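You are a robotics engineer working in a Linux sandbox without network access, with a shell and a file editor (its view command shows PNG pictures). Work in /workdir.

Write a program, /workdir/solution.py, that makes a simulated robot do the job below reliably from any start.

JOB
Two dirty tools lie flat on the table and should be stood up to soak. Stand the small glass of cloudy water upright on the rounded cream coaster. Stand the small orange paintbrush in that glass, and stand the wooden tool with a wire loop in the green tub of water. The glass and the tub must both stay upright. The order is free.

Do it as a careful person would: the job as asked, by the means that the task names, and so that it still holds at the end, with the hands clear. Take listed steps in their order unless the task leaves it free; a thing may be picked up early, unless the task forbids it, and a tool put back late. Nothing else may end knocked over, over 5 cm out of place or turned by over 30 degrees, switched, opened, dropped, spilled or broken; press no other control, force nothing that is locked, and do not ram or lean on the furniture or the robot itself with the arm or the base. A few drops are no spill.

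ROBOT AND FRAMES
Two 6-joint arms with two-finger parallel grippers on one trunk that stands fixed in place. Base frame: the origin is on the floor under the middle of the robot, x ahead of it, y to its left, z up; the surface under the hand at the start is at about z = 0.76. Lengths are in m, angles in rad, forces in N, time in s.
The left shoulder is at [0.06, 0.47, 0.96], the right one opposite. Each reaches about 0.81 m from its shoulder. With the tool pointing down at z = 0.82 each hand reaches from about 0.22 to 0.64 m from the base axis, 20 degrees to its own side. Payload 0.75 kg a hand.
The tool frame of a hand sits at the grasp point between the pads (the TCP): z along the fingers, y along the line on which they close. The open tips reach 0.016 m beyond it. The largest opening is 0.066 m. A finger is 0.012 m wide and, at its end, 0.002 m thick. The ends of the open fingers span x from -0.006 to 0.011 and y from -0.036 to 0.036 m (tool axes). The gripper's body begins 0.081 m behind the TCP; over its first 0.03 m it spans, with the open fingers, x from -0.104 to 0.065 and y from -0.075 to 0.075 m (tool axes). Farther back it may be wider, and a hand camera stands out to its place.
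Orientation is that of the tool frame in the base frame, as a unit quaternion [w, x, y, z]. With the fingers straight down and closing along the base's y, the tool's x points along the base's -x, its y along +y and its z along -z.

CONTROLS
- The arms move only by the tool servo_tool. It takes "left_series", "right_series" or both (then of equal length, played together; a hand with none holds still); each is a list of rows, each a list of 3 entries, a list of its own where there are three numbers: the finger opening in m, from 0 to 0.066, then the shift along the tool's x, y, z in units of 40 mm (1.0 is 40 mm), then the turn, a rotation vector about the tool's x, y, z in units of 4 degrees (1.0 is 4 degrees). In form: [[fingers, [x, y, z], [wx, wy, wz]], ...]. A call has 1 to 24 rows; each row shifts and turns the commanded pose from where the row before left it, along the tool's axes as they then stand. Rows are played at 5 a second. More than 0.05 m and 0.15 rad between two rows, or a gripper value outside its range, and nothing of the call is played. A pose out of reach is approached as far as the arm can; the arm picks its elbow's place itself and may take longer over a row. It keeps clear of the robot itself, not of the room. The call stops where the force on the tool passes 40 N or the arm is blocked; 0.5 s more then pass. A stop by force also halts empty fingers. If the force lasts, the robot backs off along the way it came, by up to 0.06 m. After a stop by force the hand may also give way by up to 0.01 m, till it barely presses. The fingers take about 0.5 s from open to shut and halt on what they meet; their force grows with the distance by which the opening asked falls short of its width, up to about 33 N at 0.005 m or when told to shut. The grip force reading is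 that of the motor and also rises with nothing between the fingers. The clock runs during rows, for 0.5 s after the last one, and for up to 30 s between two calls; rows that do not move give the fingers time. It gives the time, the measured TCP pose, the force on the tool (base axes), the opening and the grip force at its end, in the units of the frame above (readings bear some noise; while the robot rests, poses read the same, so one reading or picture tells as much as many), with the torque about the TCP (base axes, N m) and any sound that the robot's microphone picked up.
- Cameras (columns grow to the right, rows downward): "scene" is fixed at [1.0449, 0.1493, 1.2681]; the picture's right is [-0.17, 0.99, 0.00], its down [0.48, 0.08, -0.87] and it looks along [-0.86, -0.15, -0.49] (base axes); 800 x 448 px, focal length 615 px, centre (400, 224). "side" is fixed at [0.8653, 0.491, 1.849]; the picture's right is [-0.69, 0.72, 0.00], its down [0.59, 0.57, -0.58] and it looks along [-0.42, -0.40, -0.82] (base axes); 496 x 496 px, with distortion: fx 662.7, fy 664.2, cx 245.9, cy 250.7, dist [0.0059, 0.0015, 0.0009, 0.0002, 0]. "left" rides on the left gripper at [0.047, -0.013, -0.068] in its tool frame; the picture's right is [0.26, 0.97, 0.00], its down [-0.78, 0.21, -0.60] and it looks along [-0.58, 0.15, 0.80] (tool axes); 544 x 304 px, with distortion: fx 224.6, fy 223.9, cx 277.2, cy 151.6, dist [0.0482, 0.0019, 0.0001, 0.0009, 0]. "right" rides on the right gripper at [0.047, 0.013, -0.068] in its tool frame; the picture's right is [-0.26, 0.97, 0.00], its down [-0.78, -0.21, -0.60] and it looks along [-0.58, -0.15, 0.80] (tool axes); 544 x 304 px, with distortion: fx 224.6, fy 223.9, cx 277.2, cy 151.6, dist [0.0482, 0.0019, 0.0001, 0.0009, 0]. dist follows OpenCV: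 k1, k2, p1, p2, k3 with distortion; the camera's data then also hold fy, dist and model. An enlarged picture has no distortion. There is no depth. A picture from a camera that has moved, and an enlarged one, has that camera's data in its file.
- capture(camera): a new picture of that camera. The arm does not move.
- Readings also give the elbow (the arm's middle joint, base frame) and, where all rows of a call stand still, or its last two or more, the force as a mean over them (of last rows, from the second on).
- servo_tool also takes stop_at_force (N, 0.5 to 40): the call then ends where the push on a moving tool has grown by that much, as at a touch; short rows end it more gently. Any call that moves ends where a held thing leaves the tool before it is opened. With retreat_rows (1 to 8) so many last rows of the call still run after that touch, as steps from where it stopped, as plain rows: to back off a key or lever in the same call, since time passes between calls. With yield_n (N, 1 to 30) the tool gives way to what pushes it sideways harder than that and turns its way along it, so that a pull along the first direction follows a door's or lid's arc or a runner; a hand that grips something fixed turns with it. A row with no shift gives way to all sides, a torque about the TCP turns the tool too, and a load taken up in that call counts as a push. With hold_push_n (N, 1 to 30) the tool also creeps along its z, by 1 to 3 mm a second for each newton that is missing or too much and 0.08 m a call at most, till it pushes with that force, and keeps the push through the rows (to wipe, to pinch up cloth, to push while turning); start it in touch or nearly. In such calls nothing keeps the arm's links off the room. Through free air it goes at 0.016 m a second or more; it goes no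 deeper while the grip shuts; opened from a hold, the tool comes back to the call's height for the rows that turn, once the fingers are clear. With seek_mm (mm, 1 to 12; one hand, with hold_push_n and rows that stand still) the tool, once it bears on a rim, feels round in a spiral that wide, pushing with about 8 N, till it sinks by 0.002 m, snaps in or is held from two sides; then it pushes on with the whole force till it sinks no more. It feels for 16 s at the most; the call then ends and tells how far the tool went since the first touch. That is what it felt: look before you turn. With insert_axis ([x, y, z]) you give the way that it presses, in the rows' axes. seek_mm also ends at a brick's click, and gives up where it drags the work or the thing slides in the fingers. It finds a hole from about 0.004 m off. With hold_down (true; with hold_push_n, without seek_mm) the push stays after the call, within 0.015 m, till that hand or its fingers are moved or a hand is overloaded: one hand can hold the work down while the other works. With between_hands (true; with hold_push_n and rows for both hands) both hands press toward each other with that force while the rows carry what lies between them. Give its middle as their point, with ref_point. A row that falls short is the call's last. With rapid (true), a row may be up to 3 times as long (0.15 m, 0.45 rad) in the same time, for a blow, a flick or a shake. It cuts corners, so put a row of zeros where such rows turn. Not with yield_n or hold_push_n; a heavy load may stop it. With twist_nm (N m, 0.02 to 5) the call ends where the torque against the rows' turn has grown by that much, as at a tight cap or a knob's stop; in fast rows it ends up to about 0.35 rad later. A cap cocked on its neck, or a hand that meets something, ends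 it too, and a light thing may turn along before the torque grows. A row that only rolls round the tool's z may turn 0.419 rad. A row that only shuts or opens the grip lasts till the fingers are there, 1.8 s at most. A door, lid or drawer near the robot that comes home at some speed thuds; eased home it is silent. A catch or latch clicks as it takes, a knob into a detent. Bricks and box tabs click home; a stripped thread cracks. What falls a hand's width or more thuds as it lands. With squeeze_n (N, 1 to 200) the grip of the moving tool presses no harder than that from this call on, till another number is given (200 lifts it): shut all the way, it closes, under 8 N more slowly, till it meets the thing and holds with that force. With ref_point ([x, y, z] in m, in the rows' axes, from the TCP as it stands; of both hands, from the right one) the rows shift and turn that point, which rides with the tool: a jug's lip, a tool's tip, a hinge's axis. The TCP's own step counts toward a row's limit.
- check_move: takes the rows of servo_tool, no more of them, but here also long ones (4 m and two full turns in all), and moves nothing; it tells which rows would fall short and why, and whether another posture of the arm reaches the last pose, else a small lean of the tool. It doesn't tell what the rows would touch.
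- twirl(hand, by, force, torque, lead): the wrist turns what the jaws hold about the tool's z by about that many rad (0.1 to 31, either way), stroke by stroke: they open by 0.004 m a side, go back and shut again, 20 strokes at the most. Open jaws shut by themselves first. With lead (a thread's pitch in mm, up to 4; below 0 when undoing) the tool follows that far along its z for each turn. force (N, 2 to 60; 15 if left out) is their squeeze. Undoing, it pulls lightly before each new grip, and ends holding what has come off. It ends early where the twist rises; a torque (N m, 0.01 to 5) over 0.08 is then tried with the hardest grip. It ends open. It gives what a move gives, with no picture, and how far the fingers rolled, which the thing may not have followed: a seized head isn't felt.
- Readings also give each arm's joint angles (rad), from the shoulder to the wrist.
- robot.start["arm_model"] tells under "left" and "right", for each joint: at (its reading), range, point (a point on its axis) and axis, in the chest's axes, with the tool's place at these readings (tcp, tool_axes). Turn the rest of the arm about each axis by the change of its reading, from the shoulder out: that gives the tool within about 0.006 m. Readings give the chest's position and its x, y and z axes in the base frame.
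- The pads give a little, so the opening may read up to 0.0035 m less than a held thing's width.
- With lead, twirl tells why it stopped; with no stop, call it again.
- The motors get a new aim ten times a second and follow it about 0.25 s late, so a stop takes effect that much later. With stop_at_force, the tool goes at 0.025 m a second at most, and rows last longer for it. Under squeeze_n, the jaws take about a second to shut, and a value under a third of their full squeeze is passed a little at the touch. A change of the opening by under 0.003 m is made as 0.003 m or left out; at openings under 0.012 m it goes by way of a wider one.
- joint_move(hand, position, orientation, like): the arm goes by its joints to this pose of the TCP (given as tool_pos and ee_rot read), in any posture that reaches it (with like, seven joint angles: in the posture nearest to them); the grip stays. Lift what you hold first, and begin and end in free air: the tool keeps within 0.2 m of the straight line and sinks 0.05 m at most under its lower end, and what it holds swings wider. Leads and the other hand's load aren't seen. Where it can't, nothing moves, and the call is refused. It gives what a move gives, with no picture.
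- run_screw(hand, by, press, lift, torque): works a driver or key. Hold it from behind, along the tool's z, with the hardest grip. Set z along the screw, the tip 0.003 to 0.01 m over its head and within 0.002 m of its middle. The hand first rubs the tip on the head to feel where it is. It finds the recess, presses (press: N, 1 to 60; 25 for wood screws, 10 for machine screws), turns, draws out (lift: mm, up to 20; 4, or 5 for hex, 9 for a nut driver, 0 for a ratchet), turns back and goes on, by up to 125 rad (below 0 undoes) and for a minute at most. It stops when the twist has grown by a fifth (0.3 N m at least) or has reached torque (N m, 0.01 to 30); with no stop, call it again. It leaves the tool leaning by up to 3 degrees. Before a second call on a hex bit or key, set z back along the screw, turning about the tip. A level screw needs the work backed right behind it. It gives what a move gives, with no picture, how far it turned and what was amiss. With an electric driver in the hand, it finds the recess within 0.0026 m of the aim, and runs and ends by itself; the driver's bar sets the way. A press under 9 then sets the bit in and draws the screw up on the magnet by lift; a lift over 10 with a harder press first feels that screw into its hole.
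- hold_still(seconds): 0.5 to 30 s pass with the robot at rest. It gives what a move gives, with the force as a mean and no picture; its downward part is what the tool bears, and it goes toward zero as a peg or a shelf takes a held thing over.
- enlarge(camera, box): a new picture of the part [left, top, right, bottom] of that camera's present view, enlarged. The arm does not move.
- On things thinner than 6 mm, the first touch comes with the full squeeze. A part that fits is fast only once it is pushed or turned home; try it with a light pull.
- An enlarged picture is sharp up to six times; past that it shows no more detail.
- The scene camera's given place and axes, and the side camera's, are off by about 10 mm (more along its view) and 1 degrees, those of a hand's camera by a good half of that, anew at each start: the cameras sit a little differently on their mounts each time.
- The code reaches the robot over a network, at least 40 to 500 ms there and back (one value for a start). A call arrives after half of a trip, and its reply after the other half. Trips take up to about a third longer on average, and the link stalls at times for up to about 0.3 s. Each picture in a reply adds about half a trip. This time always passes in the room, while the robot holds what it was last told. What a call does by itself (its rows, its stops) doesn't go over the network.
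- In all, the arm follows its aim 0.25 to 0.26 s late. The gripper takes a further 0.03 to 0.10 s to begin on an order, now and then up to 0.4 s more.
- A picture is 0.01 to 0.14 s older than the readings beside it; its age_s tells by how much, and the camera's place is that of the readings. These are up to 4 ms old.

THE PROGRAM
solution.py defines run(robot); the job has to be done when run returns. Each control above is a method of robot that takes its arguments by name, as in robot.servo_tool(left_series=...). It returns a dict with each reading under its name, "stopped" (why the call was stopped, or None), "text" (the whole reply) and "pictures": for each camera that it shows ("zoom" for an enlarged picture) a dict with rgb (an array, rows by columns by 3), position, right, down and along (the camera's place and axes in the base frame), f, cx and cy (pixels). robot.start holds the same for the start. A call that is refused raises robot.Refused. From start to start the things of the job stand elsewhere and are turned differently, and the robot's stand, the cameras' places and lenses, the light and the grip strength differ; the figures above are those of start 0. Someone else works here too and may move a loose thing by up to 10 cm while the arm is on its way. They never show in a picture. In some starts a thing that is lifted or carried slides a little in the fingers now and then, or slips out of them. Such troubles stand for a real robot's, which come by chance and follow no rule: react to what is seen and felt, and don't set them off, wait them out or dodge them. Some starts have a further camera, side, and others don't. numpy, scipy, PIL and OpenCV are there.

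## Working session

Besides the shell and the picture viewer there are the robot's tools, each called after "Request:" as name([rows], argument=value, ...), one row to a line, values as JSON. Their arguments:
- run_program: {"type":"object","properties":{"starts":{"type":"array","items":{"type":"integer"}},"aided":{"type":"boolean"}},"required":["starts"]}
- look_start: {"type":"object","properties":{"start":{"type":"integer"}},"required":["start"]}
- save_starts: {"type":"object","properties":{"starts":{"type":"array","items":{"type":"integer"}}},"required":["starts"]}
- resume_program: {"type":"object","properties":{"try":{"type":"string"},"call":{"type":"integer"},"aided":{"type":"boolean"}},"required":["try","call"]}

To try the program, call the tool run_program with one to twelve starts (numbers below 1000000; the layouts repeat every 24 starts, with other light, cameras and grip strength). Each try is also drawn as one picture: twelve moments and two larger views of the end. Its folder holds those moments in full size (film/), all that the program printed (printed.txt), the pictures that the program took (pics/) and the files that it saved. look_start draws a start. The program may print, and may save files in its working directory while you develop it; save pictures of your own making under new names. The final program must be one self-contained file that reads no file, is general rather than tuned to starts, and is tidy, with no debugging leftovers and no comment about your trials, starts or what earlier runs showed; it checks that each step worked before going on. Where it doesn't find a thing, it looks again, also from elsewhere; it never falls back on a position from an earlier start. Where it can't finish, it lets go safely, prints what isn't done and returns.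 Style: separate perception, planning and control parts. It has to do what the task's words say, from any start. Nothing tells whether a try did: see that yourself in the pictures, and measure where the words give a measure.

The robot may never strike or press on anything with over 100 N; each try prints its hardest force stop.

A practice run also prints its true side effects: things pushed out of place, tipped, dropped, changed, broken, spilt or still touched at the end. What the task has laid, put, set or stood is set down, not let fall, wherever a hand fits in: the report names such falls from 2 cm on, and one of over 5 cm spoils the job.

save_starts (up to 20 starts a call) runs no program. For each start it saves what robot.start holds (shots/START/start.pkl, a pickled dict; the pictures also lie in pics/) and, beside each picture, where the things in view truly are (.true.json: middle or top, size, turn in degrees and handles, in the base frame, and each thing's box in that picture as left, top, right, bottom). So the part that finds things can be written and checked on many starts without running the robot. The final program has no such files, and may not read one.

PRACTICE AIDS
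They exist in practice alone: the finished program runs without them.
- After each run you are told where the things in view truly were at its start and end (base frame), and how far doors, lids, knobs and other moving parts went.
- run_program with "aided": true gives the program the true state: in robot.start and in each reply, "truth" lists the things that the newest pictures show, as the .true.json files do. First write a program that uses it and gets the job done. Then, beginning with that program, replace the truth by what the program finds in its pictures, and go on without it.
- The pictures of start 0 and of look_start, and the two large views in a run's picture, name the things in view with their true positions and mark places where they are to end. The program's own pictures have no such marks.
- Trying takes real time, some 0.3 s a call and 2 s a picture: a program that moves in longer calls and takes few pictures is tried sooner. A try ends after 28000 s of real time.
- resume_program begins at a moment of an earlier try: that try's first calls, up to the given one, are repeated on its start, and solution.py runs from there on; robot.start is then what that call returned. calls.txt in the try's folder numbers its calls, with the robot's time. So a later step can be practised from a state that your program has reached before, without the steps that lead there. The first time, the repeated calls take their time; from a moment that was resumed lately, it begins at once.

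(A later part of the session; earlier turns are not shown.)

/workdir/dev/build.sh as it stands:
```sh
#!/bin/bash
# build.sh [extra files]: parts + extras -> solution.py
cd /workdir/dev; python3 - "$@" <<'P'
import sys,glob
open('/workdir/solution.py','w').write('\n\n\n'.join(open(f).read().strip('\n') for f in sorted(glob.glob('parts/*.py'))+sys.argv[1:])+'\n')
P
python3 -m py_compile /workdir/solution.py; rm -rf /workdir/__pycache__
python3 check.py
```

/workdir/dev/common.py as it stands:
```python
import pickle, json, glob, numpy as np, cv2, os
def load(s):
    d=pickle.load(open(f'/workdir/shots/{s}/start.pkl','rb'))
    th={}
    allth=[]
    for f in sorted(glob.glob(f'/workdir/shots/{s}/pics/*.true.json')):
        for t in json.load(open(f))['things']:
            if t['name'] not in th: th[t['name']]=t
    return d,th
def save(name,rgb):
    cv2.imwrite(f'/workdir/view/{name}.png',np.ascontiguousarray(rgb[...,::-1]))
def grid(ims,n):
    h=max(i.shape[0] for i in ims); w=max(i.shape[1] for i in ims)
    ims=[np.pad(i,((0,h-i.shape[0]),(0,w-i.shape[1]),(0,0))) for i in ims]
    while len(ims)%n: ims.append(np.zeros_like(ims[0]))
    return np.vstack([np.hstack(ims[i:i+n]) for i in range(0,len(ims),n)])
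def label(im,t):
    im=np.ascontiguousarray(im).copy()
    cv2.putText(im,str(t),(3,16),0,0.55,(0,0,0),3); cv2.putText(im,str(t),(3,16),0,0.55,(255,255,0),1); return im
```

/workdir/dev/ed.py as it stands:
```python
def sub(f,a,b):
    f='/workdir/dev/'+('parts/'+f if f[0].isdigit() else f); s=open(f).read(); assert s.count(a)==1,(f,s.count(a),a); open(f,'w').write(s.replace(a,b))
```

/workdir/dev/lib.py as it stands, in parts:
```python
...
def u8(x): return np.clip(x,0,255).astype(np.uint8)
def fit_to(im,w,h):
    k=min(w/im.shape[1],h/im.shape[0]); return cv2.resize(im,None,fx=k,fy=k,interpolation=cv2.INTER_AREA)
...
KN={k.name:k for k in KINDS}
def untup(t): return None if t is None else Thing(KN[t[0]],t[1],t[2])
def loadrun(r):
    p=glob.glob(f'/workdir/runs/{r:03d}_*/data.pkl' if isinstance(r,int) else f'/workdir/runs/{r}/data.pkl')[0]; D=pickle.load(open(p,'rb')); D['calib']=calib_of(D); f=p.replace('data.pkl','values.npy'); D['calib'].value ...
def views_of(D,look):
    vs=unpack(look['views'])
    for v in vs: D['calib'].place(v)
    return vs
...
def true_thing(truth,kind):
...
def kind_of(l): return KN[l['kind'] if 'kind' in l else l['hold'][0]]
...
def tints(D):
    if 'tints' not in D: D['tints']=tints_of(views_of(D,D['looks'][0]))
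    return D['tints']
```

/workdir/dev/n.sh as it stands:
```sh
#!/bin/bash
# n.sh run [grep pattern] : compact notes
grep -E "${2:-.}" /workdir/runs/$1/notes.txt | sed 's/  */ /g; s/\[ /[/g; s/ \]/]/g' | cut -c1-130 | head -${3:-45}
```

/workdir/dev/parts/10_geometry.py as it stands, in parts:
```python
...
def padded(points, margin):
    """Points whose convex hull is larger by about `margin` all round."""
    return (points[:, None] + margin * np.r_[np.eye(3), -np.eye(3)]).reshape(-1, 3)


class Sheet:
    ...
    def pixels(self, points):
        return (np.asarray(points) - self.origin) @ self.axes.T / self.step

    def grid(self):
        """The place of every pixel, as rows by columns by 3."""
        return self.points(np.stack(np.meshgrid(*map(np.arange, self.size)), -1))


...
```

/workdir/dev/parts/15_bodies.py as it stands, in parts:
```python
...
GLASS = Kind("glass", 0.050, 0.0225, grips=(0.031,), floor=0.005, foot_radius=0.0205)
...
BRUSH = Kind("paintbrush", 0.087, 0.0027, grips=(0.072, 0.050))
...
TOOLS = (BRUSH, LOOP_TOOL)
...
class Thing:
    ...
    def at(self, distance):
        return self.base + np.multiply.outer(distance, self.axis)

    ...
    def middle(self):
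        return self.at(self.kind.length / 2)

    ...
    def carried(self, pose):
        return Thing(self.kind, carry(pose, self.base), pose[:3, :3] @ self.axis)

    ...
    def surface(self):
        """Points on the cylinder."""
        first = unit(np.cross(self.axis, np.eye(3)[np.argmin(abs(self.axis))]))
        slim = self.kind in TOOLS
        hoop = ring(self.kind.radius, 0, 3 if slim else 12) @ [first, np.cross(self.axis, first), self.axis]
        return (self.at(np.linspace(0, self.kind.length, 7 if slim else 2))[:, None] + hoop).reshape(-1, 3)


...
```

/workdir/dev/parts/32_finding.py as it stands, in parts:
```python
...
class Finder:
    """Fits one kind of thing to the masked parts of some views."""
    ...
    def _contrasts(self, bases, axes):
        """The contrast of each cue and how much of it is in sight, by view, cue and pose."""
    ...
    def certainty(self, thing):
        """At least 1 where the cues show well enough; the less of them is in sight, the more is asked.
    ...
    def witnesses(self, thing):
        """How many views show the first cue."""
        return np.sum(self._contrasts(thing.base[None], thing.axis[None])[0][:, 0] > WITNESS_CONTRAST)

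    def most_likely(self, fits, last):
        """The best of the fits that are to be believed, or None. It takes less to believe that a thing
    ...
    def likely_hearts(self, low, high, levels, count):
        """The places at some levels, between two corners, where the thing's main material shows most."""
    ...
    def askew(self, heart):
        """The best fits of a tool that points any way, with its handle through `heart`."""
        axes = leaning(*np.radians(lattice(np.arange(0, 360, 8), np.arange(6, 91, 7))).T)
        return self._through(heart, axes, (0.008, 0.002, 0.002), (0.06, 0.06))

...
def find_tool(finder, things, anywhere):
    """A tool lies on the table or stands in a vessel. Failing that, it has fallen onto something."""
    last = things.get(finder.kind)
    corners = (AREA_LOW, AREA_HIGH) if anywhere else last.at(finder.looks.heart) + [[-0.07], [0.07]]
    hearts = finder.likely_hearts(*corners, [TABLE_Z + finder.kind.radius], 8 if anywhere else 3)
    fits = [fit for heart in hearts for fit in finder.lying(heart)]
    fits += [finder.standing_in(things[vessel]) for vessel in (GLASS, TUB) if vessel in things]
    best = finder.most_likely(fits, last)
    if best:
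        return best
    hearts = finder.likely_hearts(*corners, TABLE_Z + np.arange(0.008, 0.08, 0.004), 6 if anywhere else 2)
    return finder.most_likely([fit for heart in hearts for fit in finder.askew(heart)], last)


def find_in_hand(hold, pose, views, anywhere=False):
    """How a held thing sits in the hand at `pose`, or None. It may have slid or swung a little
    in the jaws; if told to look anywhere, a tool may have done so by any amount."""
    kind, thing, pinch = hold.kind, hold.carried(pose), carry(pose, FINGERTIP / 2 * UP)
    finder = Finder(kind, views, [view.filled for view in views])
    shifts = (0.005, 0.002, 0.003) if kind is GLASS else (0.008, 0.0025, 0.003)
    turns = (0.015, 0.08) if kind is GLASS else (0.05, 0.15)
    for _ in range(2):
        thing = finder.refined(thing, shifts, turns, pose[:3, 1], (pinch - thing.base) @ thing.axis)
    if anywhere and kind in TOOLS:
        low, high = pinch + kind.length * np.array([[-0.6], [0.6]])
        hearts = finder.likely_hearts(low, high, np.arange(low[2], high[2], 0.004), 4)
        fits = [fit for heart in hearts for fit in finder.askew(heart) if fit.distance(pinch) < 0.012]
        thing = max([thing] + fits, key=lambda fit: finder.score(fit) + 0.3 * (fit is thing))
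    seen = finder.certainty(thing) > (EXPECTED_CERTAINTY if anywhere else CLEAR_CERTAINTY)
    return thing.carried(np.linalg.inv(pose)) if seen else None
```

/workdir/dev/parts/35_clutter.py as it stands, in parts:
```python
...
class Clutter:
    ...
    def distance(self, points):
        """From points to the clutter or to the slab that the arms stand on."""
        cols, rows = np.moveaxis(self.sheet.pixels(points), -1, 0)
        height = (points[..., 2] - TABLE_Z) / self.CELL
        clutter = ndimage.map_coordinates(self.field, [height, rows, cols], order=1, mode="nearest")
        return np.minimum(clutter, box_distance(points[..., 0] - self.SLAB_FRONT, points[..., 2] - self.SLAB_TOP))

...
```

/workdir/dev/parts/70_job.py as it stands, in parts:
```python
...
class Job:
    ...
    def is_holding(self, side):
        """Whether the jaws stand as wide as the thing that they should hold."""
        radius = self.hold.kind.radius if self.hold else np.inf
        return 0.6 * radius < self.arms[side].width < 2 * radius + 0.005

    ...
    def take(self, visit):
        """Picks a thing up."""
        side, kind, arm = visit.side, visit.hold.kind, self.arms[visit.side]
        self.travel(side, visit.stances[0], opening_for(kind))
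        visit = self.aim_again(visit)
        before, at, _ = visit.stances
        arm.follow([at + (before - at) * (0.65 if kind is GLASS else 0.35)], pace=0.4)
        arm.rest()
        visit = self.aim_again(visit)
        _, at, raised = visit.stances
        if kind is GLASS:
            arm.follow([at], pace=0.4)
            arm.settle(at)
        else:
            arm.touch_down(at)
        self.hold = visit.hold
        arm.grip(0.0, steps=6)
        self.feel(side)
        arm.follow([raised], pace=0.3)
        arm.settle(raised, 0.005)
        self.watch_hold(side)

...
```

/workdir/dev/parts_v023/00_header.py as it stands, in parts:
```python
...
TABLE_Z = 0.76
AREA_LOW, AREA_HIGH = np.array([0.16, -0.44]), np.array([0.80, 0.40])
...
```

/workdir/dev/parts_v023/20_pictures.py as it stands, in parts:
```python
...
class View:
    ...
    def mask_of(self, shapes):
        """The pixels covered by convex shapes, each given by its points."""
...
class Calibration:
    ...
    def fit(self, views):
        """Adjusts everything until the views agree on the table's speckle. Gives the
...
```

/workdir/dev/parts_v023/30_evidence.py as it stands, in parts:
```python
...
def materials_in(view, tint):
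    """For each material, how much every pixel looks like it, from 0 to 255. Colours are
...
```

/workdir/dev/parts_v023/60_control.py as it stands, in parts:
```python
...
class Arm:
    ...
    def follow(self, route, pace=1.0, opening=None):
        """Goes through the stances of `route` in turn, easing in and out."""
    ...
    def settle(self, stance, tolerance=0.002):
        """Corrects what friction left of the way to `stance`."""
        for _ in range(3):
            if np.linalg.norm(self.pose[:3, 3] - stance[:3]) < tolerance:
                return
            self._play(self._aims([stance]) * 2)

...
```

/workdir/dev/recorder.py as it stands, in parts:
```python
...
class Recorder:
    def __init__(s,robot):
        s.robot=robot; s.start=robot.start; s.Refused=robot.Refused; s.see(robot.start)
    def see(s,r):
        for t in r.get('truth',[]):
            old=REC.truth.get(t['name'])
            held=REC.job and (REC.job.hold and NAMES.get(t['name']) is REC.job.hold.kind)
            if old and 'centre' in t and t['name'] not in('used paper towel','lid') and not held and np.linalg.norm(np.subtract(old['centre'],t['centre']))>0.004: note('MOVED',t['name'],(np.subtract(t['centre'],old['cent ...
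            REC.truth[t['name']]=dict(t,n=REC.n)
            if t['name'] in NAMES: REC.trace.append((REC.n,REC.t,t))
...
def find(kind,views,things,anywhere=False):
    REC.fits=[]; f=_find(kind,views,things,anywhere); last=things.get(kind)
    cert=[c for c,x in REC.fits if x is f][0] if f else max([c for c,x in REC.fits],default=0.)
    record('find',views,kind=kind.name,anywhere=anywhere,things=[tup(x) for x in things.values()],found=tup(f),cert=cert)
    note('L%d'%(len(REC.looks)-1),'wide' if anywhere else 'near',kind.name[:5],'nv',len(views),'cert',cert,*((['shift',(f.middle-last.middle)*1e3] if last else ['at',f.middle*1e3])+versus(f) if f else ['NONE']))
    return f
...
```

```bash
cd /workdir/dev; python3 - <<'E'
from ed import sub
sub('recorder.py','''s.robot=robot; s.start=robot.start; s.Refused=robot.Refused; s.see(robot.start)
''','''s.robot=robot; s.start=robot.start; s.Refused=robot.Refused; s.see(robot.start)
        if 'left' not in s.start['pictures'] or 'right' not in s.start['pictures'] or 'scene' not in s.start['pictures']:
            pics={}
            for c in ('scene','right','left','side'):
                with suppress(Exception): pics[c]=robot.capture(camera=c)['pictures'][c]
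            s.start['pictures']=pics
''')
E
./build.sh recorder.py
```

```text
unused: ['_time']
```

Request:
resume_program(try="023_start246", call=289, aided=true)

```text
start 246: the program ran to its end; ended at 650 s after 336 calls; force stops 0; side effects: parts tray was pushed out of place; picture: runs/026_start246/film.png
truly, at the start (base frame, m): small glass middle [0.452, -0.099, 0.785], turned -57.0 degrees; round clay coaster middle [0.386, 0.111, 0.764], turned -177.0 degrees; small paintbrush middle [0.423, -0.17, 0.762], turned -10.0 degrees; wire loop tool middle [0.303, -0.01, 0.766], turned 90.0 degrees; clay reclaim tub middle [0.518, 0.137, 0.793], turned -39.0 degrees; clear plastic film middle [0.338, 0.251, 0.773], its own corners [[0.254, 0.321, 0.76], [0.241, 0.201, 0.76], [0.422, 0.181, 0.76], [0.436, 0.298, 0.76]], 99% lying open; clear parts tray middle [0.336, 0.245, 0.769], turned -90.0 degrees; instruction leaflet middle [0.327, 0.239, 0.76], its own corners [[0.238, 0.297, 0.76], [0.258, 0.159, 0.76], [0.416, 0.182, 0.76], [0.396, 0.32, 0.76]], 100% lying open; lid middle [0.622, 0.259, 0.88], turned -96.0 degrees
truly, at the end (base frame, m): small glass middle [0.387, 0.114, 0.793], turned -94.0 degrees; round clay coaster middle [0.386, 0.111, 0.764], turned -177.0 degrees; small paintbrush middle [0.395, 0.121, 0.81], turned -135.0 degrees; wire loop tool middle [0.523, 0.119, 0.813], turned 106.0 degrees; clay reclaim tub middle [0.518, 0.137, 0.793], turned -39.0 degrees; wheel speed dial middle [0.362, 0.531, 0.799], turned to 0.0 degrees (shut 0.0, open 180.0); wheel head middle [0.358, 0.596, 0.841], turned -90.0 degrees; used paper towel middle [0.294, 0.447, 0.765], its own corners [[0.246, 0.478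, 0.763], [0.291, 0.39, 0.765], [0.342, 0.416, 0.763], [0.297, 0.504, 0.764]], 100% lying open; clear plastic film middle [0.338, 0.259, 0.779], its own corners [[0.266, 0.312, 0.782], [0.277, 0.195, 0.768], [0.379, 0.221, 0.793], [0.405, 0.312, 0.765]], 64% lying open; used paper towel middle [0.284, 0.471, 0.77], its own corners [[0.239, 0.533, 0.769], [0.302, 0.395, 0.768], [0.329, 0.409, 0.771], [0.266, 0.547, 0.771]], 90% lying open; cardboard box middle [0.376, 0.536, 0.801], turned -71.0 degrees; clear parts tray middle [0.313, 0.269, 0.77], turned -122.0 degrees; splash pan middle [0.358, 0.596, 0.827], turned -79.0 degrees; vase shaping guide middle [0.316, 0.517, 0.767], turned -90.0 degrees; instruction leaflet middle [0.313, 0.24, 0.767], its own corners [[0.245, 0.309, 0.799], [0.237, 0.17, 0.787], [0.392, 0.171, 0.76], [0.39, 0.311, 0.76]], 97% lying open; bowl shaping guide middle [0.331, 0.532, 0.767], turned -90.0 degrees
truly, parts that move: wheel speed dial turns from 0 (shut) to 180 (open) degrees: 0 at the start, 0 to 0 on the way, 0 at the end; wheel spindle turns from 0 (shut) to 360 (open) degrees: -0 at the start, -0 to -0 on the way, -0 at the end
Trying again: no place for the paintbrush.
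```

```bash
cd /workdir/dev; ./n.sh 026_start246 "MOVE|paint|touch|grip|LET|lower|STOP" 70; ls ../runs/026_start246/film
```

```text
[100 417s] L4 wide paint nv 16 cert 1.71 at [369.6 243.9 779.9] err [-2.4 -0.1 -0.1] 0.27
[100 417s] MOVE wire left cost 1.14 (0.301 -0.054 0.777 89 -8) grip 0.114
[122 464s] touched [3.2 0.4 -2.4] fz 10.70
[123 467s] gripped w 9.20 fz 8.80
[139 482s] lower (0.528 0.090 0.868 105 -64) lean 32.00
[145 488s] lowered True off [-0.5 -0.1 -1.7] fz 6.50
[146 492s] MOVED wire loop tool [-3. 14. -13.] since 145
[176 509s] L17 near paint nv 4 cert 1.43 shift [0.5 0.1 1.2] err [-1.8 0. 1.] 2.11
[176 509s] MOVE paint left cost 1.36 (0.364 0.272 0.793 -77 2) grip 0.072
[182 522s] L18 near paint nv 4 cert 1.44 shift [-0.3 0.5 -0.1] err [-2.1 0.5 0.9] 2.26
[188 527s] L19 near paint nv 4 cert 1.43 shift [-0.3 0.2 -0.1] err [-2.4 0.7 0.9] 1.84
[201 540s] touched [-0.2 0.8 -8.] fz 1.30
[202 543s] MOVED clear plastic film [3. 1. 4.] since 201
[202 543s] MOVED clear parts tray [-16. 20. 0.] since 201
[202 543s] gripped w 9.80 fz 2.70
[203 546s] MOVED clear plastic film [-1. 1. 35.] since 202
[203 546s] MOVED clear parts tray [1. -2. 35.] since 202
[203 546s] MOVED instruction leaflet [-7. -5. 20.] since 202
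[207 546s] L20 hand paint nv 4 cert 0.22 NONE
[211 546s] L21 handW paint nv 4 cert 2.03 shift [14.4 3.4 -5.2] 123.88 err [-17.9 49.3 62.7] 102.06
[211 546s] LET_GO <run_path>.Setback: no place for the paintbrush
[212 551s] MOVED clear plastic film [3. -1. 30.] since 211
[212 551s] MOVED clear parts tray [3. -1. 30.] since 211
[212 551s] MOVED instruction leaflet [0. 0. 23.] since 211
[213 556s] MOVED clear plastic film [3. -1. -51.] since 212
[213 556s] MOVED clear parts tray [3. -1. -52.] since 212
[213 556s] MOVED instruction leaflet [8. -1. -35.] since 212
[220 562s] MOVED clear plastic film [3. -4. 7.] since 219
[220 562s] MOVED clear parts tray [-1. 2. 9.] since 219
[220 562s] MOVED instruction leaflet [-8. 3. 12.] since 219
[221 563s] touched [-0.6 0.6 -8.8] fz 1.60
[222 566s] MOVED clear plastic film [-7. 3. -7.] since 221
[222 566s] MOVED clear parts tray [-6. 1. -12.] since 221
[222 566s] MOVED instruction leaflet [-3. 0. -9.] since 221
[246 575s] L26 near paint nv 4 cert 0.74 NONE
[264 575s] L27 wide paint nv 4 cert 1.09 shift [40.7 -61.2 -24.] err [-2.2 -1.6 0.] 1.74
[264 575s] MOVE paint left cost 0.92 (0.419 0.225 0.777 -100 8) grip 0.074
[270 593s] L28 near paint nv 4 cert 0.95 shift [0.8 3.2 0.] err [-1.4 1.6 0.] 0.99
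[276 597s] L29 near paint nv 4 cert 0.88 shift [-0.3 -2.8 0.] err [-1.7 -1.1 0.] 1.01
[283 605s] touched [-0.3 0.3 -0.7] fz 4.20
[284 607s] gripped w 4.20 fz 3.40
[289 610s] L30 hand paint nv 4 cert 2.19 shift [0.3 -0.3 -0.7] 2.15 err [-2.1 -1.5 -0.5] 1.75
[296 617s] L31 hand paint nv 4 cert 4.34 shift [1.1 -0.1 1.] 1.33 err [-2.7 -1.2 -0.5] 0.13
[299 622s] lower (0.392 0.121 0.848 -135 -60) lean 23.00
[306 628s] L33 hand paint nv 4 cert 3.37 shift [-0.1 -0.1 -1.3] 3.08 err [-3. -1.4 0.5] 2.74
[306 628s] lowered True off [0.5 -1.2 -0.2] fz -5.50
[307 631s] MOVED small paintbrush [-1. -1. -6.] since 306
[332 644s] L39 near paint nv 4 cert 1.92 shift [-1.4 1.2 -4.8] err [-3.4 0.8 1.7] 2.49
[332 644s] end [('glass', 0), ('clay ', 0), ('paint', 110), ('oop t', 42), ('eclai', 0)]
00_317s.png
01_318s.png
02_353s.png
03_376s.png
04_399s.png
05_445s.png
06_495s.png
07_521s.png
08_551s.png
09_580s.png
10_649s.png
11_650s.png
```

View /workdir/runs/026_start246/film.png

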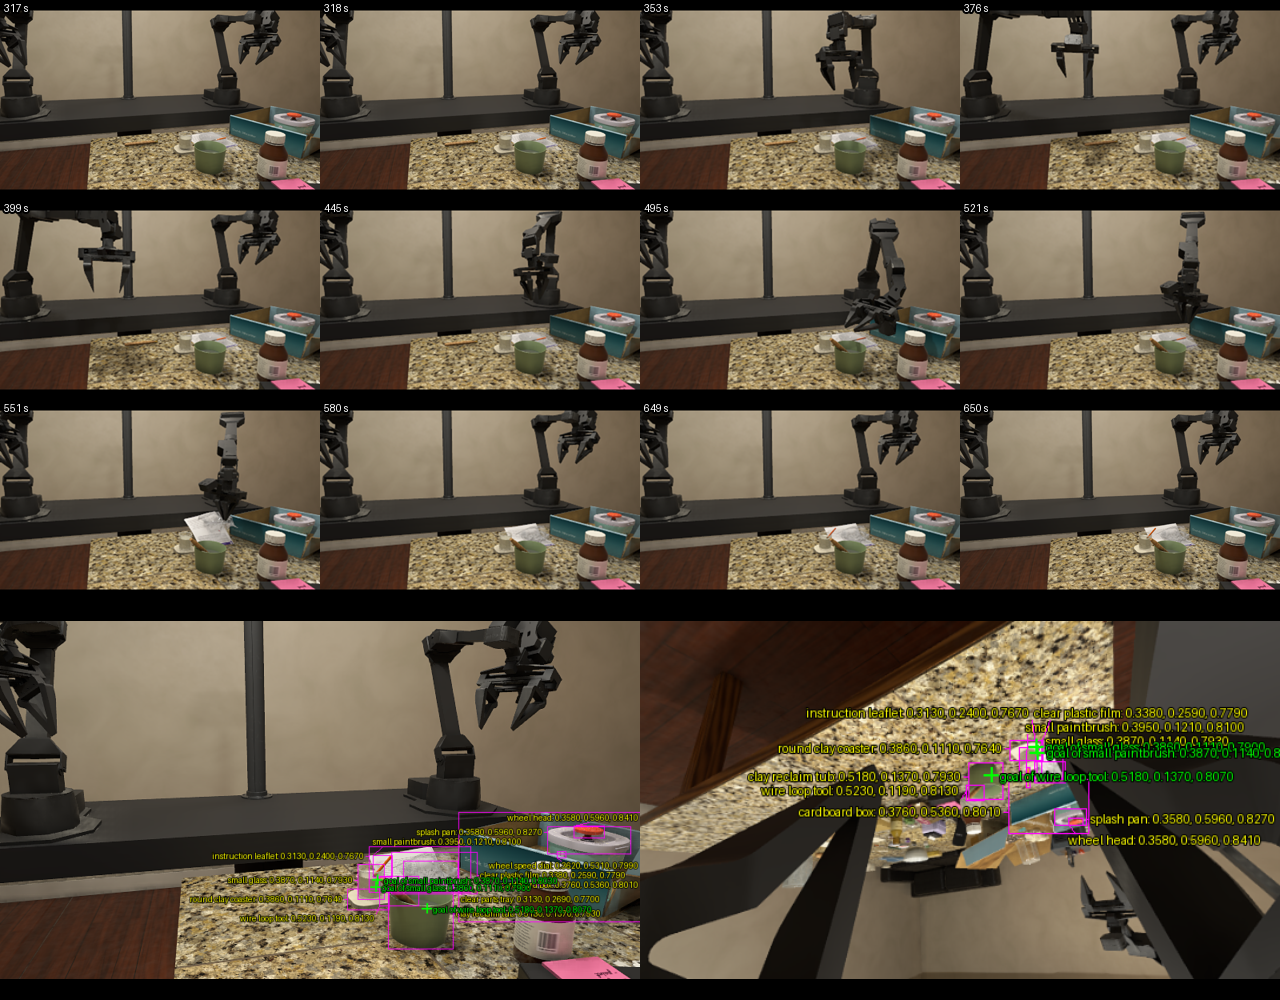

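```bash
cd /workdir/dev; export OMP_NUM_THREADS=1 OPENBLAS_NUM_THREADS=1; cat ../runs/01[5689]_*/notes.txt ../runs/02[0-2]_*/notes.txt | grep "gripped w" | awk '{print int($(NF-2)*2)/2}' | sort -n | uniq -c | awk '{printf "%s:%s ",$2,$1}'; echo
cat > k2.py <<'E'
from lib import *
D=loadrun('026_start246'); l=D['looks'][21]; vs=views_of(D,l); T=tints(D)
for v in vs: v.materials=materials_in(v,T[v.camera])
h=untup(l['found']).carried(l['tool']); F=Finder(BRUSH,vs,[v.filled for v in vs]); c,s=F._contrasts(h.base[None],h.axis[None]); print(c[...,0].round(2),s[...,0].round(2),h)
ims=[]
for v in vs:
    im=u8(v.image).copy(); a,e=v.pixels(h.at(np.array([0,0.087]))).round().astype(int); cv2.line(im,tuple(a.tolist()),tuple(e.tolist()),(0,255,255),1); ims.append(fit_to(im,400,300))
save('r1',grid(ims,2))
E
python3 k2.py
```

```text
0:5 3:3 3.5:11 4:42 4.5:1 5:18 6:1 7:1 9:35 9.5:2 10:14 10.5:40 40.5:2 41:8 41.5:15 42:31 42.5:7 43:1 
[[ 0.    0.    0.   -0.03]
 [ 0.    0.    0.   -0.12]
 [ 1.    0.    1.   -0.  ]
 [ 0.    0.    0.    0.7 ]] [[0.8 0.5 0.  0. ]
 [0.9 0.5 0.  0. ]
 [0.  0.  0.  0. ]
 [1.  0.5 0.  0. ]] Thing(kind=Kind(name='paintbrush', length=0.087, radius=0.0027, grips=(0.072, 0.05), floor=0.0, foot_radius=0.0), base=array([0.35783975, 0.2802513 , 0.85994478]), axis=array([ 0.30385887, -0.5277782 , -0.79317082]))
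```

```bash
cd /workdir/dev; python3 - <<'E'
from ed import sub
sub('32_finding.py','''        fits = [fit for heart in hearts for fit in finder.askew(heart) if fit.distance(pinch) < 0.012]
''','''        fits = [fit for heart in hearts for fit in finder.askew(heart)
                if fit.distance(pinch) < 0.012 and finder.witnesses(fit) > 1]
''')
sub('70_job.py','''2 * radius + 0.005''','''2 * radius + 0.003''')
sub('70_job.py','''        if kind is GLASS:
            arm.follow([at], pace=0.4)
            arm.settle(at)
''','''        # Only the table is felt for: anything else under a tool might give way and be pinched with it.
        if kind is GLASS or self.scene.things[kind].is_raised_tool:
            arm.follow([at], pace=0.3)
            arm.settle(at)
''')
E
./build.sh recorder.py
```

```text
unused: ['_time']
```

Request:
resume_program(try="023_start246", call=289, aided=true)

```text
start 246: the program ran to its end; ended at 852 s after 528 calls; force stops 1, the hardest at 40 N; side effects: none; picture: runs/027_start246/film.png
truly, at the start (base frame, m): small glass middle [0.452, -0.099, 0.785], turned -57.0 degrees; round clay coaster middle [0.386, 0.111, 0.764], turned -177.0 degrees; small paintbrush middle [0.423, -0.17, 0.762], turned -10.0 degrees; wire loop tool middle [0.303, -0.01, 0.766], turned 90.0 degrees; clay reclaim tub middle [0.518, 0.137, 0.793], turned -39.0 degrees; clear plastic film middle [0.338, 0.251, 0.773], its own corners [[0.254, 0.321, 0.76], [0.241, 0.201, 0.76], [0.422, 0.181, 0.76], [0.436, 0.298, 0.76]], 99% lying open; clear parts tray middle [0.336, 0.245, 0.769], turned -90.0 degrees; instruction leaflet middle [0.327, 0.239, 0.76], its own corners [[0.238, 0.297, 0.76], [0.258, 0.159, 0.76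], [0.416, 0.182, 0.76], [0.396, 0.32, 0.76]], 100% lying open; lid middle [0.622, 0.259, 0.88], turned -96.0 degrees
truly, at the end (base frame, m): small glass middle [0.387, 0.114, 0.793], turned -94.0 degrees; round clay coaster middle [0.386, 0.111, 0.764], turned -177.0 degrees; small paintbrush middle [0.395, 0.121, 0.81], turned -150.0 degrees; wire loop tool middle [0.511, 0.117, 0.815], turned 75.0 degrees; clay reclaim tub middle [0.518, 0.137, 0.793], turned -39.0 degrees; wheel speed dial middle [0.362, 0.531, 0.799], turned to 0.0 degrees (shut 0.0, open 180.0); wheel head middle [0.358, 0.596, 0.841], turned -90.0 degrees; used paper towel middle [0.294, 0.447, 0.765], its own corners [[0.246, 0.478, 0.763], [0.291, 0.39, 0.765], [0.342, 0.416, 0.763], [0.297, 0.504, 0.764]], 100% lying open; used paper towel middle [0.284, 0.471, 0.77], its own corners [[0.239, 0.533, 0.769], [0.302, 0.395, 0.768], [0.329, 0.409, 0.771], [0.266, 0.547, 0.771]], 90% lying open; cardboard box middle [0.376, 0.536, 0.801], turned -71.0 degrees; splash pan middle [0.358, 0.596, 0.827], turned -79.0 degrees; clear plastic film middle [0.34, 0.257, 0.772], its own corners [[0.257, 0.323, 0.76], [0.247, 0.203, 0.76], [0.429, 0.195, 0.76], [0.426, 0.315, 0.76]], 94% lying open; vase shaping guide middle [0.316, 0.517, 0.767], turned -90.0 degrees; clear parts tray middle [0.342, 0.25, 0.769], turned -88.0 degrees; bowl shaping guide middle [0.331, 0.532, 0.767], turned -90.0 degrees; instruction leaflet middle [0.327, 0.24, 0.76], its own corners [[0.238, 0.299, 0.76], [0.257, 0.16, 0.76], [0.416, 0.182, 0.76], [0.397, 0.32, 0.76]], 100% lying open
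truly, parts that move: wheel speed dial turns from 0 (shut) to 180 (open) degrees: 0 at the start, 0 to 0 on the way, 0 at the end; wheel spindle turns from 0 (shut) to 360 (open) degrees: -0 at the start, -0 to -0 on the way, -0 at the end
Trying again: the left arm stopped: stopped in row 9 (left hand): the held thing left the tool; the commanded pose is now the measured one.
Trying again: the paintbrush is not in the left hand.
Trying again: the paintbrush is not in the left hand.
Trying again: the left arm stopped: stopped in row 3 (left hand): the held thing left the tool; the commanded pose is now the measured one.
```

```bash
cd /workdir/dev; ./n.sh 027_start246 "MOVE|paint|touch|grip|LET|lower|STOP" 90
```

```text
[98 417s] L4 wide paint nv 16 cert 1.68 at [369.6 244. 779.9] err [-2.4 -0. -0.1] 0.44
[98 417s] MOVE wire left cost 1.14 (0.301 -0.054 0.777 89 -8) grip 0.114
[115 461s] touched [1.2 1.1 -1.6] fz 7.10
[116 464s] gripped w 9.20 fz 6.50
[123 471s] STOPPED stopped in row 9 (left hand): the held thing left the tool; the commanded pose is now the measured one
[123 471s] LET_GO <run_path>.Setback: the left arm stopped: stopped in row 9 (left hand): the held thing left the tool; the comman
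[149 489s] L12 near paint nv 4 cert 1.57 shift [0.2 0.1 0.9] err [-2.2 0.1 0.8] 2.29
[167 489s] MOVE paint left cost 1.36 (0.363 0.272 0.793 -77 2) grip 0.072
[173 510s] L14 near paint nv 4 cert 1.58 shift [-0. 0.1 -0.1] err [-2.2 0.1 0.7] 1.57
[179 515s] L15 near paint nv 4 cert 1.47 shift [0.1 0.9 -0.] err [-2.2 1. 0.7] 0.83
[184 526s] MOVED clear plastic film [-3. -5. 0.] since 183
[184 526s] MOVED clear parts tray [-2. -5. 0.] since 183
[184 526s] gripped w 0.00 fz 1.90
[184 526s] LET_GO <run_path>.Setback: the paintbrush is not in the left hand
[185 528s] MOVED small paintbrush [-6. -2. -2.] since 184
[209 537s] L20 near paint nv 4 cert 1.47 shift [-7.4 -2.3 -5.3] err [-3.5 0.2 1.] 15.69
[213 537s] L21 near paint nv 4 cert 1.51 shift [0.1 0.5 -0.3] err [-3.4 0.7 0.7] 14.67
[213 537s] MOVE paint left cost 1.41 (0.347 0.266 0.787 -53 8) grip 0.072
[219 554s] L22 near paint nv 4 cert 1.60 shift [0.3 -0.5 0.4] err [-3.1 0.2 1.] 15.18
[225 559s] L23 near paint nv 4 cert 1.58 shift [-0.1 -0.6 0.4] err [-3.1 -0.4 1.4] 15.83
[227 564s] MOVED clear parts tray [2. 5. 0.] since 226
[228 567s] STOPPED stopped in row 6 (left hand): the force on the tool passed its limit at 40 N (the readings are from after the s
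[229 569s] gripped w 0.00 fz 1.10
[229 569s] LET_GO <run_path>.Setback: the paintbrush is not in the left hand
[254 580s] L28 near paint nv 4 cert 1.35 shift [-4.4 1.8 -3.3] err [-3.5 0.5 0.8] 22.14
[254 580s] MOVE paint left cost 2.26 (0.349 0.266 0.784 -58 4) grip 0.070
[260 595s] L29 near paint nv 4 cert 1.51 shift [0.4 0. 0.1] err [-3.1 0.5 0.9] 21.87
[266 600s] L30 near paint nv 4 cert 1.36 shift [0.1 -0.5 0.3] err [-3. -0. 1.2] 21.88
[269 613s] gripped w 5.00 fz 1.90
[274 615s] L31 hand paint nv 4 cert 3.29 shift [5.9 -0.1 0.2] 1.44 err [-3.4 0.5 0.5] 19.66
[275 618s] STOPPED stopped in row 3 (left hand): the held thing left the tool; the commanded pose is now the measured one
[275 618s] LET_GO <run_path>.Setback: the left arm stopped: stopped in row 3 (left hand): the held thing left the tool; the comman
[300 629s] L36 near paint nv 4 cert 0.00 NONE
[318 629s] L37 wide paint nv 4 cert 1.23 shift [1.5 0.2 -43.8] err [-3.2 -0.1 0.6] 18.85
[318 629s] MOVE paint left cost 2.21 (0.345 0.270 0.784 -51 2) grip 0.070
[324 652s] L38 near paint nv 4 cert 1.68 shift [-0.3 -0.1 0.3] err [-3.5 -0.1 0.9] 18.50
[330 656s] L39 near paint nv 4 cert 1.60 shift [0.1 -0.1 0.] err [-3.4 -0.3 0.9] 18.59
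[332 663s] gripped w 3.40 fz 4.90
[337 666s] L40 hand paint nv 4 cert 3.13 shift [0.1 0.1 0.] 0.76 err [-3.8 0.5 0.2] 21.46
[345 677s] L41 hand paint nv 4 cert 4.75 shift [-1.2 -0.4 0.9] 0.35 err [-3. -1. -0.2] 0.33
[348 682s] lower (0.394 0.118 0.846 -150 -73) lean 26.00
[354 686s] L43 hand paint nv 4 cert 3.74 shift [2.6 0.7 0.6] 2.66 err [-1.4 -1.2 1.9] 2.88
[354 686s] lowered True off [0.2 0.1 -0.5] fz -4.20
[355 690s] MOVED small paintbrush [-3. 0. -5.] since 354
[380 704s] L49 near paint nv 4 cert 2.00 shift [-3.6 0.6 -3.9] err [-2. -0.5 2.9] 0.87
[384 704s] L50 near paint nv 4 cert 1.95 shift [-0.1 -0.4 -0.] err [-2.2 -1. 2.9] 0.96
[384 704s] MOVE wire right relayed cost 2.28 (0.329 -0.114 0.776 98 0) grip 0.115
[400 731s] touched [1. -0.7 -1.5] fz 6.30
[401 739s] gripped w 10.60 fz 8.90
[417 756s] lower (0.260 -0.014 0.778 91 -2) lean 90.00
[421 761s] touched [1.4 -1.3 -3.4] fz 6.00
[421 761s] lowered True off [1.4 -1.3 -3.4] fz 6.00
[447 775s] L59 near paint nv 4 cert 1.95 shift [-0.1 0.4 -0.1] err [-2.3 -0.6 2.8] 0.77
[447 775s] MOVE wire left cost 0.73 (0.262 -0.015 0.776 -90 0) grip 0.115
[467 804s] touched [3.3 1.1 -1.4] fz 7.00
[468 806s] gripped w 9.20 fz 6.20
[484 822s] lower (0.503 0.088 0.865 -105 57) lean 35.00
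[495 828s] lowered True off [-0. -0.8 -0.4] fz 6.90
[496 834s] MOVED wire loop tool [1. 11. -10.] since 495
[524 844s] L73 near paint nv 4 cert 1.96 shift [0.2 0.1 -0.6] err [-2.1 -0.5 2.1] 1.10
[524 844s] end [('glass', 0), ('clay ', 0), ('paint', 88), ('oop t', 49), ('eclai', 0)]
```

```bash
cd /workdir/dev; export OMP_NUM_THREADS=1 OPENBLAS_NUM_THREADS=1; cat > k3.py <<'E'
from lib import *
import sys
n=0
for p in sorted(glob.glob('/workdir/runs/02[0-2]_*/data.pkl'))[int(sys.argv[1])::2]:
    D=loadrun(p.split('/')[-2]); L=D['looks']; T=tints(D)
    for i,l in enumerate(L):
        if kind_of(l) not in TOOLS or l['what']!='find': continue
        vs=views_of(D,l)
        for v in vs: v.materials=materials_in(v,T[v.camera])
        things={KN[t[0]]:untup(t) for t in l['things']}; old=untup(l['found']); tr=true_thing(l['truth'],kind_of(l))
        vs=[v for v in vs if v.camera!='side']
        f=find(kind_of(l),vs,things,l['anywhere']); n+=1
        same=(f is None and old is None) or (f and old and np.linalg.norm(f.middle-old.middle)<0.006 and f.axis@old.axis>0.985)
        e=lambda t: 'None' if t is None else '%.0fmm %.0fdeg z%.3f'%(np.linalg.norm(t.middle-tr.middle)*1e3,np.degrees(np.arccos(np.clip(t.axis@tr.axis,-1,1))),t.middle[2])
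        if not same: print(D['name'],i,kind_of(l).name[:5],'wide' if l['anywhere'] else 'near','old',e(old),'new',e(f),'true z%.3f'%tr.middle[2],flush=True)
print(n)
E
timeout 570 python3 k3.py 0 > k3_0.txt & timeout 570 python3 k3.py 1 > k3_1.txt; wait; cat k3_0.txt k3_1.txt
```

```text
020_start137 18 paint near old None new 7mm 4deg z0.763 true z0.763
020_start137 23 paint near old None new 8mm 2deg z0.763 true z0.763
021_start147 30 paint near old None new 10mm 2deg z0.763 true z0.763
021_start147 35 paint near old None new 7mm 1deg z0.763 true z0.763
021_start155 17 paint near old None new 4mm 8deg z0.767 true z0.763
021_start155 22 paint near old None new 7mm 1deg z0.769 true z0.763
021_start155 30 wire  near old 1mm 0deg z0.766 new None true z0.766
022_start157 18 paint near old None new 2mm 2deg z0.763 true z0.763
022_start157 23 paint near old None new 2mm 1deg z0.763 true z0.763
022_start165 18 paint near old None new 7mm 2deg z0.763 true z0.763
022_start165 23 paint near old None new 7mm 1deg z0.763 true z0.763
261
020_start144 35 paint near old 4mm 4deg z0.810 new None true z0.810
020_start146 38 paint near old None new 2mm 3deg z0.763 true z0.763
020_start146 43 paint near old None new 1mm 1deg z0.763 true z0.763
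255
```

```bash
cd /workdir/dev; export OMP_NUM_THREADS=1 OPENBLAS_NUM_THREADS=1; cat > k4.py <<'E'
from lib import *
import sys
for p in sorted(glob.glob('/workdir/runs/02[0-2]_*/data.pkl'))[int(sys.argv[1])::2]:
    D=loadrun(p.split('/')[-2]); L=D['looks']; T=tints(D); out=[]
    idx=[4]+[i for i,l in enumerate(L) if i>4 and l['what']=='find' and l['anywhere']][:1]
    for i in idx:
        l=L[i]; allv=views_of(D,l)
        for v in allv: v.materials=materials_in(v,T[v.camera])
        things={KN[t[0]]:untup(t) for t in l['things']}
        if l['found']: things[kind_of(l)]=untup(l['found'])
        for vs in ([allv[:3]+allv[-1:]] if i==4 and int(sys.argv[2]) else [allv]):
          for kind in TOOLS:
            hide=[padded(things[k].surface(),0.012 if k is kind else 0.001) for k in TOOLS]
            F=Finder(kind,vs,[v.clear&~v.mask_of(hide) for v in vs])
            hearts=F.likely_hearts(AREA_LOW,AREA_HIGH,TABLE_Z+np.arange(0.008,0.08,0.004),6)
            fits=[f for h in hearts for f in F.askew(h)]; r=sorted(((F.certainty(f)*(F.witnesses(f)>1),j) for j,f in enumerate(fits)),reverse=True)[0]; f=fits[r[1]]
            out.append('%s/%d %.2f'%(kind.name[0],len(vs),r[0])+(' %s %s w%d'%(f.middle.round(2),f.axis.round(1),F.witnesses(f)) if r[0]>0.75 else ''))
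    print(D['name'],*out,sep='  ',flush=True)
E
timeout 570 python3 k4.py 0 1 > k4_0.txt & timeout 570 python3 k4.py 1 1 > k4_1.txt; wait; cat k4_0.txt k4_1.txt
```

```text
020_start137  p/4 0.80 [0.2  0.17 0.76] [ 0.9 -0.   0.5] w2  w/4 0.60  p/4 0.00  w/4 0.48
020_start139  p/4 1.56 [ 0.51 -0.2   0.75] [ 0.3 -0.2  0.9] w2  w/4 0.89 [0.77 0.2  0.76] [ 0.7  0.6 -0.4] w2  p/4 0.73  w/4 0.00
020_start141  p/4 0.00  w/4 0.00
020_start143  p/4 1.00 [0.25 0.12 0.82] [ 0.1 -0.9  0.5] w3  w/4 0.00
020_start145  p/4 0.76 [0.64 0.2  0.83] [ 0.7 -0.7  0.2] w2  w/4 1.20 [0.42 0.35 0.84] [ 0.8 -0.4  0.4] w2
021_start147  p/4 0.82 [ 0.38 -0.32  0.83] [-1.  0.  0.] w2  w/4 0.00  p/4 0.65  w/4 0.75 [0.81 0.2  0.75] [-0.8 -0.5  0.3] w2
021_start149  p/4 0.84 [0.65 0.31 0.81] [-0.5 -0.7  0.5] w2  w/4 0.53
021_start151  p/4 2.11 [ 0.56 -0.2   0.75] [ 0.6 -0.2  0.8] w2  w/4 0.00
021_start153  p/4 0.90 [0.25 0.16 0.76] [-0.1 -0.7  0.8] w3  w/4 0.81 [0.83 0.02 0.76] [-0.8 -0.4  0.4] w2
021_start155  p/4 2.24 [ 0.6  -0.2   0.75] [ 0.8 -0.1  0.5] w3  w/4 0.43  p/4 1.67 [ 0.59 -0.2   0.74] [ 0.9 -0.1  0.5] w2  w/4 0.00
022_start157  p/4 1.08 [0.68 0.29 0.81] [-0.6 -0.7  0.5] w2  w/4 0.87 [0.75 0.18 0.77] [-0.8 -0.2  0.5] w2  p/4 0.62  w/4 0.48
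022_start159  p/4 0.90 [ 0.65 -0.33  0.79] [0.  0.7 0.7] w2  w/4 0.00
022_start161  p/4 0.79 [0.69 0.09 0.83] [-1.   0.2 -0. ] w3  w/4 0.56
022_start163  p/4 1.30 [ 0.49 -0.2   0.72] [ 0.2 -0.2  1. ] w2  w/4 0.97 [0.74 0.18 0.78] [-0.8 -0.2  0.5] w2
022_start165  p/4 0.56  w/4 0.64  p/4 0.69  w/4 1.01 [0.32 0.32 0.73] [0.7 0.2 0.7] w2
020_start138  p/4 0.00  w/4 0.00
020_start140  p/4 0.93 [ 0.55 -0.17  0.8 ] [ 0.7 -0.2  0.7] w2  w/4 0.00
020_start142  p/4 1.23 [ 0.52 -0.21  0.76] [-0.9 -0.1  0.4] w2  w/4 0.71
020_start144  p/4 0.85 [ 0.48 -0.25  0.8 ] [-0.7 -0.   0.7] w2  w/4 0.00
020_start146  p/4 0.80 [0.65 0.24 0.83] [-0.7 -0.2  0.7] w2  w/4 0.63  p/4 1.18 [ 0.44 -0.24  0.76] [ 0.  -0.7  0.7] w2  w/4 0.56
021_start148  p/4 1.33 [ 0.59 -0.21  0.78] [-0.1 -0.2  1. ] w2  w/4 0.00
021_start150  p/4 1.65 [ 0.66 -0.21  0.8 ] [ 0.5 -0.2  0.8] w2  w/4 0.00
021_start152  p/4 1.30 [ 0.45 -0.29  0.78] [ 0.7 -0.5  0.6] w2  w/4 0.00
021_start154  p/4 1.41 [ 0.48 -0.2   0.73] [ 0.3 -0.2  0.9] w2  w/4 0.00
021_start156  p/4 0.75  w/4 0.00
022_start158  p/4 1.32 [ 0.6  -0.18  0.81] [-0.9 -0.2  0.4] w2  w/4 0.59  p/4 0.62  w/4 0.00
022_start160  p/4 0.95 [0.62 0.25 0.81] [ 0.5 -0.6  0.6] w2  w/4 0.00
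022_start162  p/4 0.93 [ 0.57 -0.22  0.8 ] [ 0.4 -0.1  0.9] w2  w/4 0.00
022_start164  p/4 1.22 [0.64 0.36 0.81] [-0.5 -0.8  0.4] w2  w/4 0.00
022_start166  p/4 0.65  w/4 0.84 [0.75 0.17 0.77] [ 0.7  0.6 -0.4] w2
```

```bash
cd /workdir/dev; export OMP_NUM_THREADS=1 OPENBLAS_NUM_THREADS=1; python3 - <<'E'
s=open('k4.py').read()
s=s.replace("fits=[f for h in hearts for f in F.askew(h)];","fits=[f for h in hearts for f in F.askew(h) if abs(f.axis[2])<0.35 and f.is_raised_tool] or [things[kind]];").replace("r[0]>0.75","r[0]>0.65").replace("([allv[:3]+allv[-1:]] if i==4 and int(sys.argv[2]) else [allv])","([allv[:3]+allv[-1:],[allv[0],allv[4],allv[-3]]] if i==4 else [allv])")
open('k4.py','w').write(s)
E
timeout 570 python3 k4.py 0 1 > k4_0.txt & timeout 570 python3 k4.py 1 1 > k4_1.txt; wait; cat k4_0.txt k4_1.txt | grep -o "[pw]/[0-9]* [0-9.]* \[[^w]*w[0-9]" | sort -k2 | tail -12; cat k4_?.txt | grep -o "[pw]/[0-9]* " | wc -l
```

```text
p/4 0.81 [0.64 0.19 0.83] [ 1.  -0.3  0. ] w2
p/4 0.82 [ 0.38 -0.32  0.83] [-1.  0.  0.] w2
p/3 0.83 [0.62 0.23 0.83] [0.7 0.7 0. ] w2
p/4 0.87 [0.69 0.07 0.83] [-1.   0.1 -0. ] w3
p/3 0.88 [0.61 0.24 0.82] [-0.1  0.9 -0.3] w2
p/3 0.89 [ 0.61 -0.23  0.77] [-1.  -0.1  0.1] w2
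p/3 0.93 [0.62 0.23 0.83] [0.8 0.6 0.1] w2
p/4 0.95 [ 0.54 -0.21  0.77] [ 1.  -0.   0.3] w2
p/3 0.96 [ 0.54 -0.24  0.79] [-0.9  0.4 -0.3] w2
p/3 0.96 [0.62 0.23 0.83] [0.7 0.6 0.3] w2
p/4 0.99 [ 0.6  -0.2   0.77] [ 1.   0.  -0.1] w2
p/4 1.36 [ 0.61 -0.2   0.77] [ 0.9 -0.   0.3] w3
136
```

```bash
cd /workdir/dev; export OMP_NUM_THREADS=1 OPENBLAS_NUM_THREADS=1; python3 - <<'E'
from ed import sub
sub('32_finding.py','''    if best:
        return best
    hearts = finder.likely_hearts(*corners, TABLE_Z + np.arange(0.008, 0.08, 0.004), 6 if anywhere else 2)
    return finder.most_likely([fit for heart in hearts for fit in finder.askew(heart)], last)
''','''    # With only a few views of the whole table, too much would pass for a tool at some height.
    if best or not (len(finder.views) > 6 if anywhere else last.is_raised_tool):
        return best
    hearts = finder.likely_hearts(*corners, TABLE_Z + np.arange(0.008, 0.08, 0.004), 6 if anywhere else 2)
    fits = [fit for heart in hearts for fit in finder.askew(heart) if fit.is_raised_tool and abs(fit.axis[2]) < 0.35]
    return finder.most_likely(fits, last)
''')
s=open('k4.py').read()
s=s.replace("([allv[:3]+allv[-1:],[allv[0],allv[4],allv[-3]]] if i==4 else [allv])","([allv[:9]] if i==4 else [])").replace("r[0]>0.65","r[0]>0.5")
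open('k4.py','w').write(s)
E
timeout 570 python3 k4.py 0 1 > k4_0.txt & timeout 570 python3 k4.py 1 1 > k4_1.txt; wait; cat k4_0.txt k4_1.txt | grep -o "[pw]/[0-9]* [0-9.]* \[[^w]*w[0-9]" | sort -k2 | tail -6; cat k4_?.txt | grep -o "[pw]/[0-9]* " | wc -l; ./build.sh recorder.py
```

```text
p/9 0.78 [0.67 0.18 0.83] [-0.9  0.4  0.3] w4
p/9 0.79 [0.59 0.3  0.83] [ 0.9 -0.5 -0.1] w5
p/9 0.80 [0.59 0.25 0.83] [ 0.9 -0.3 -0.2] w4
p/9 0.83 [0.64 0.19 0.84] [ 0.9 -0.5 -0.2] w4
p/9 0.90 [0.58 0.29 0.84] [ 1.  -0.2 -0.2] w5
p/9 0.91 [0.58 0.24 0.83] [ 0.9 -0.5 -0.1] w6
60
unused: ['_time']
```

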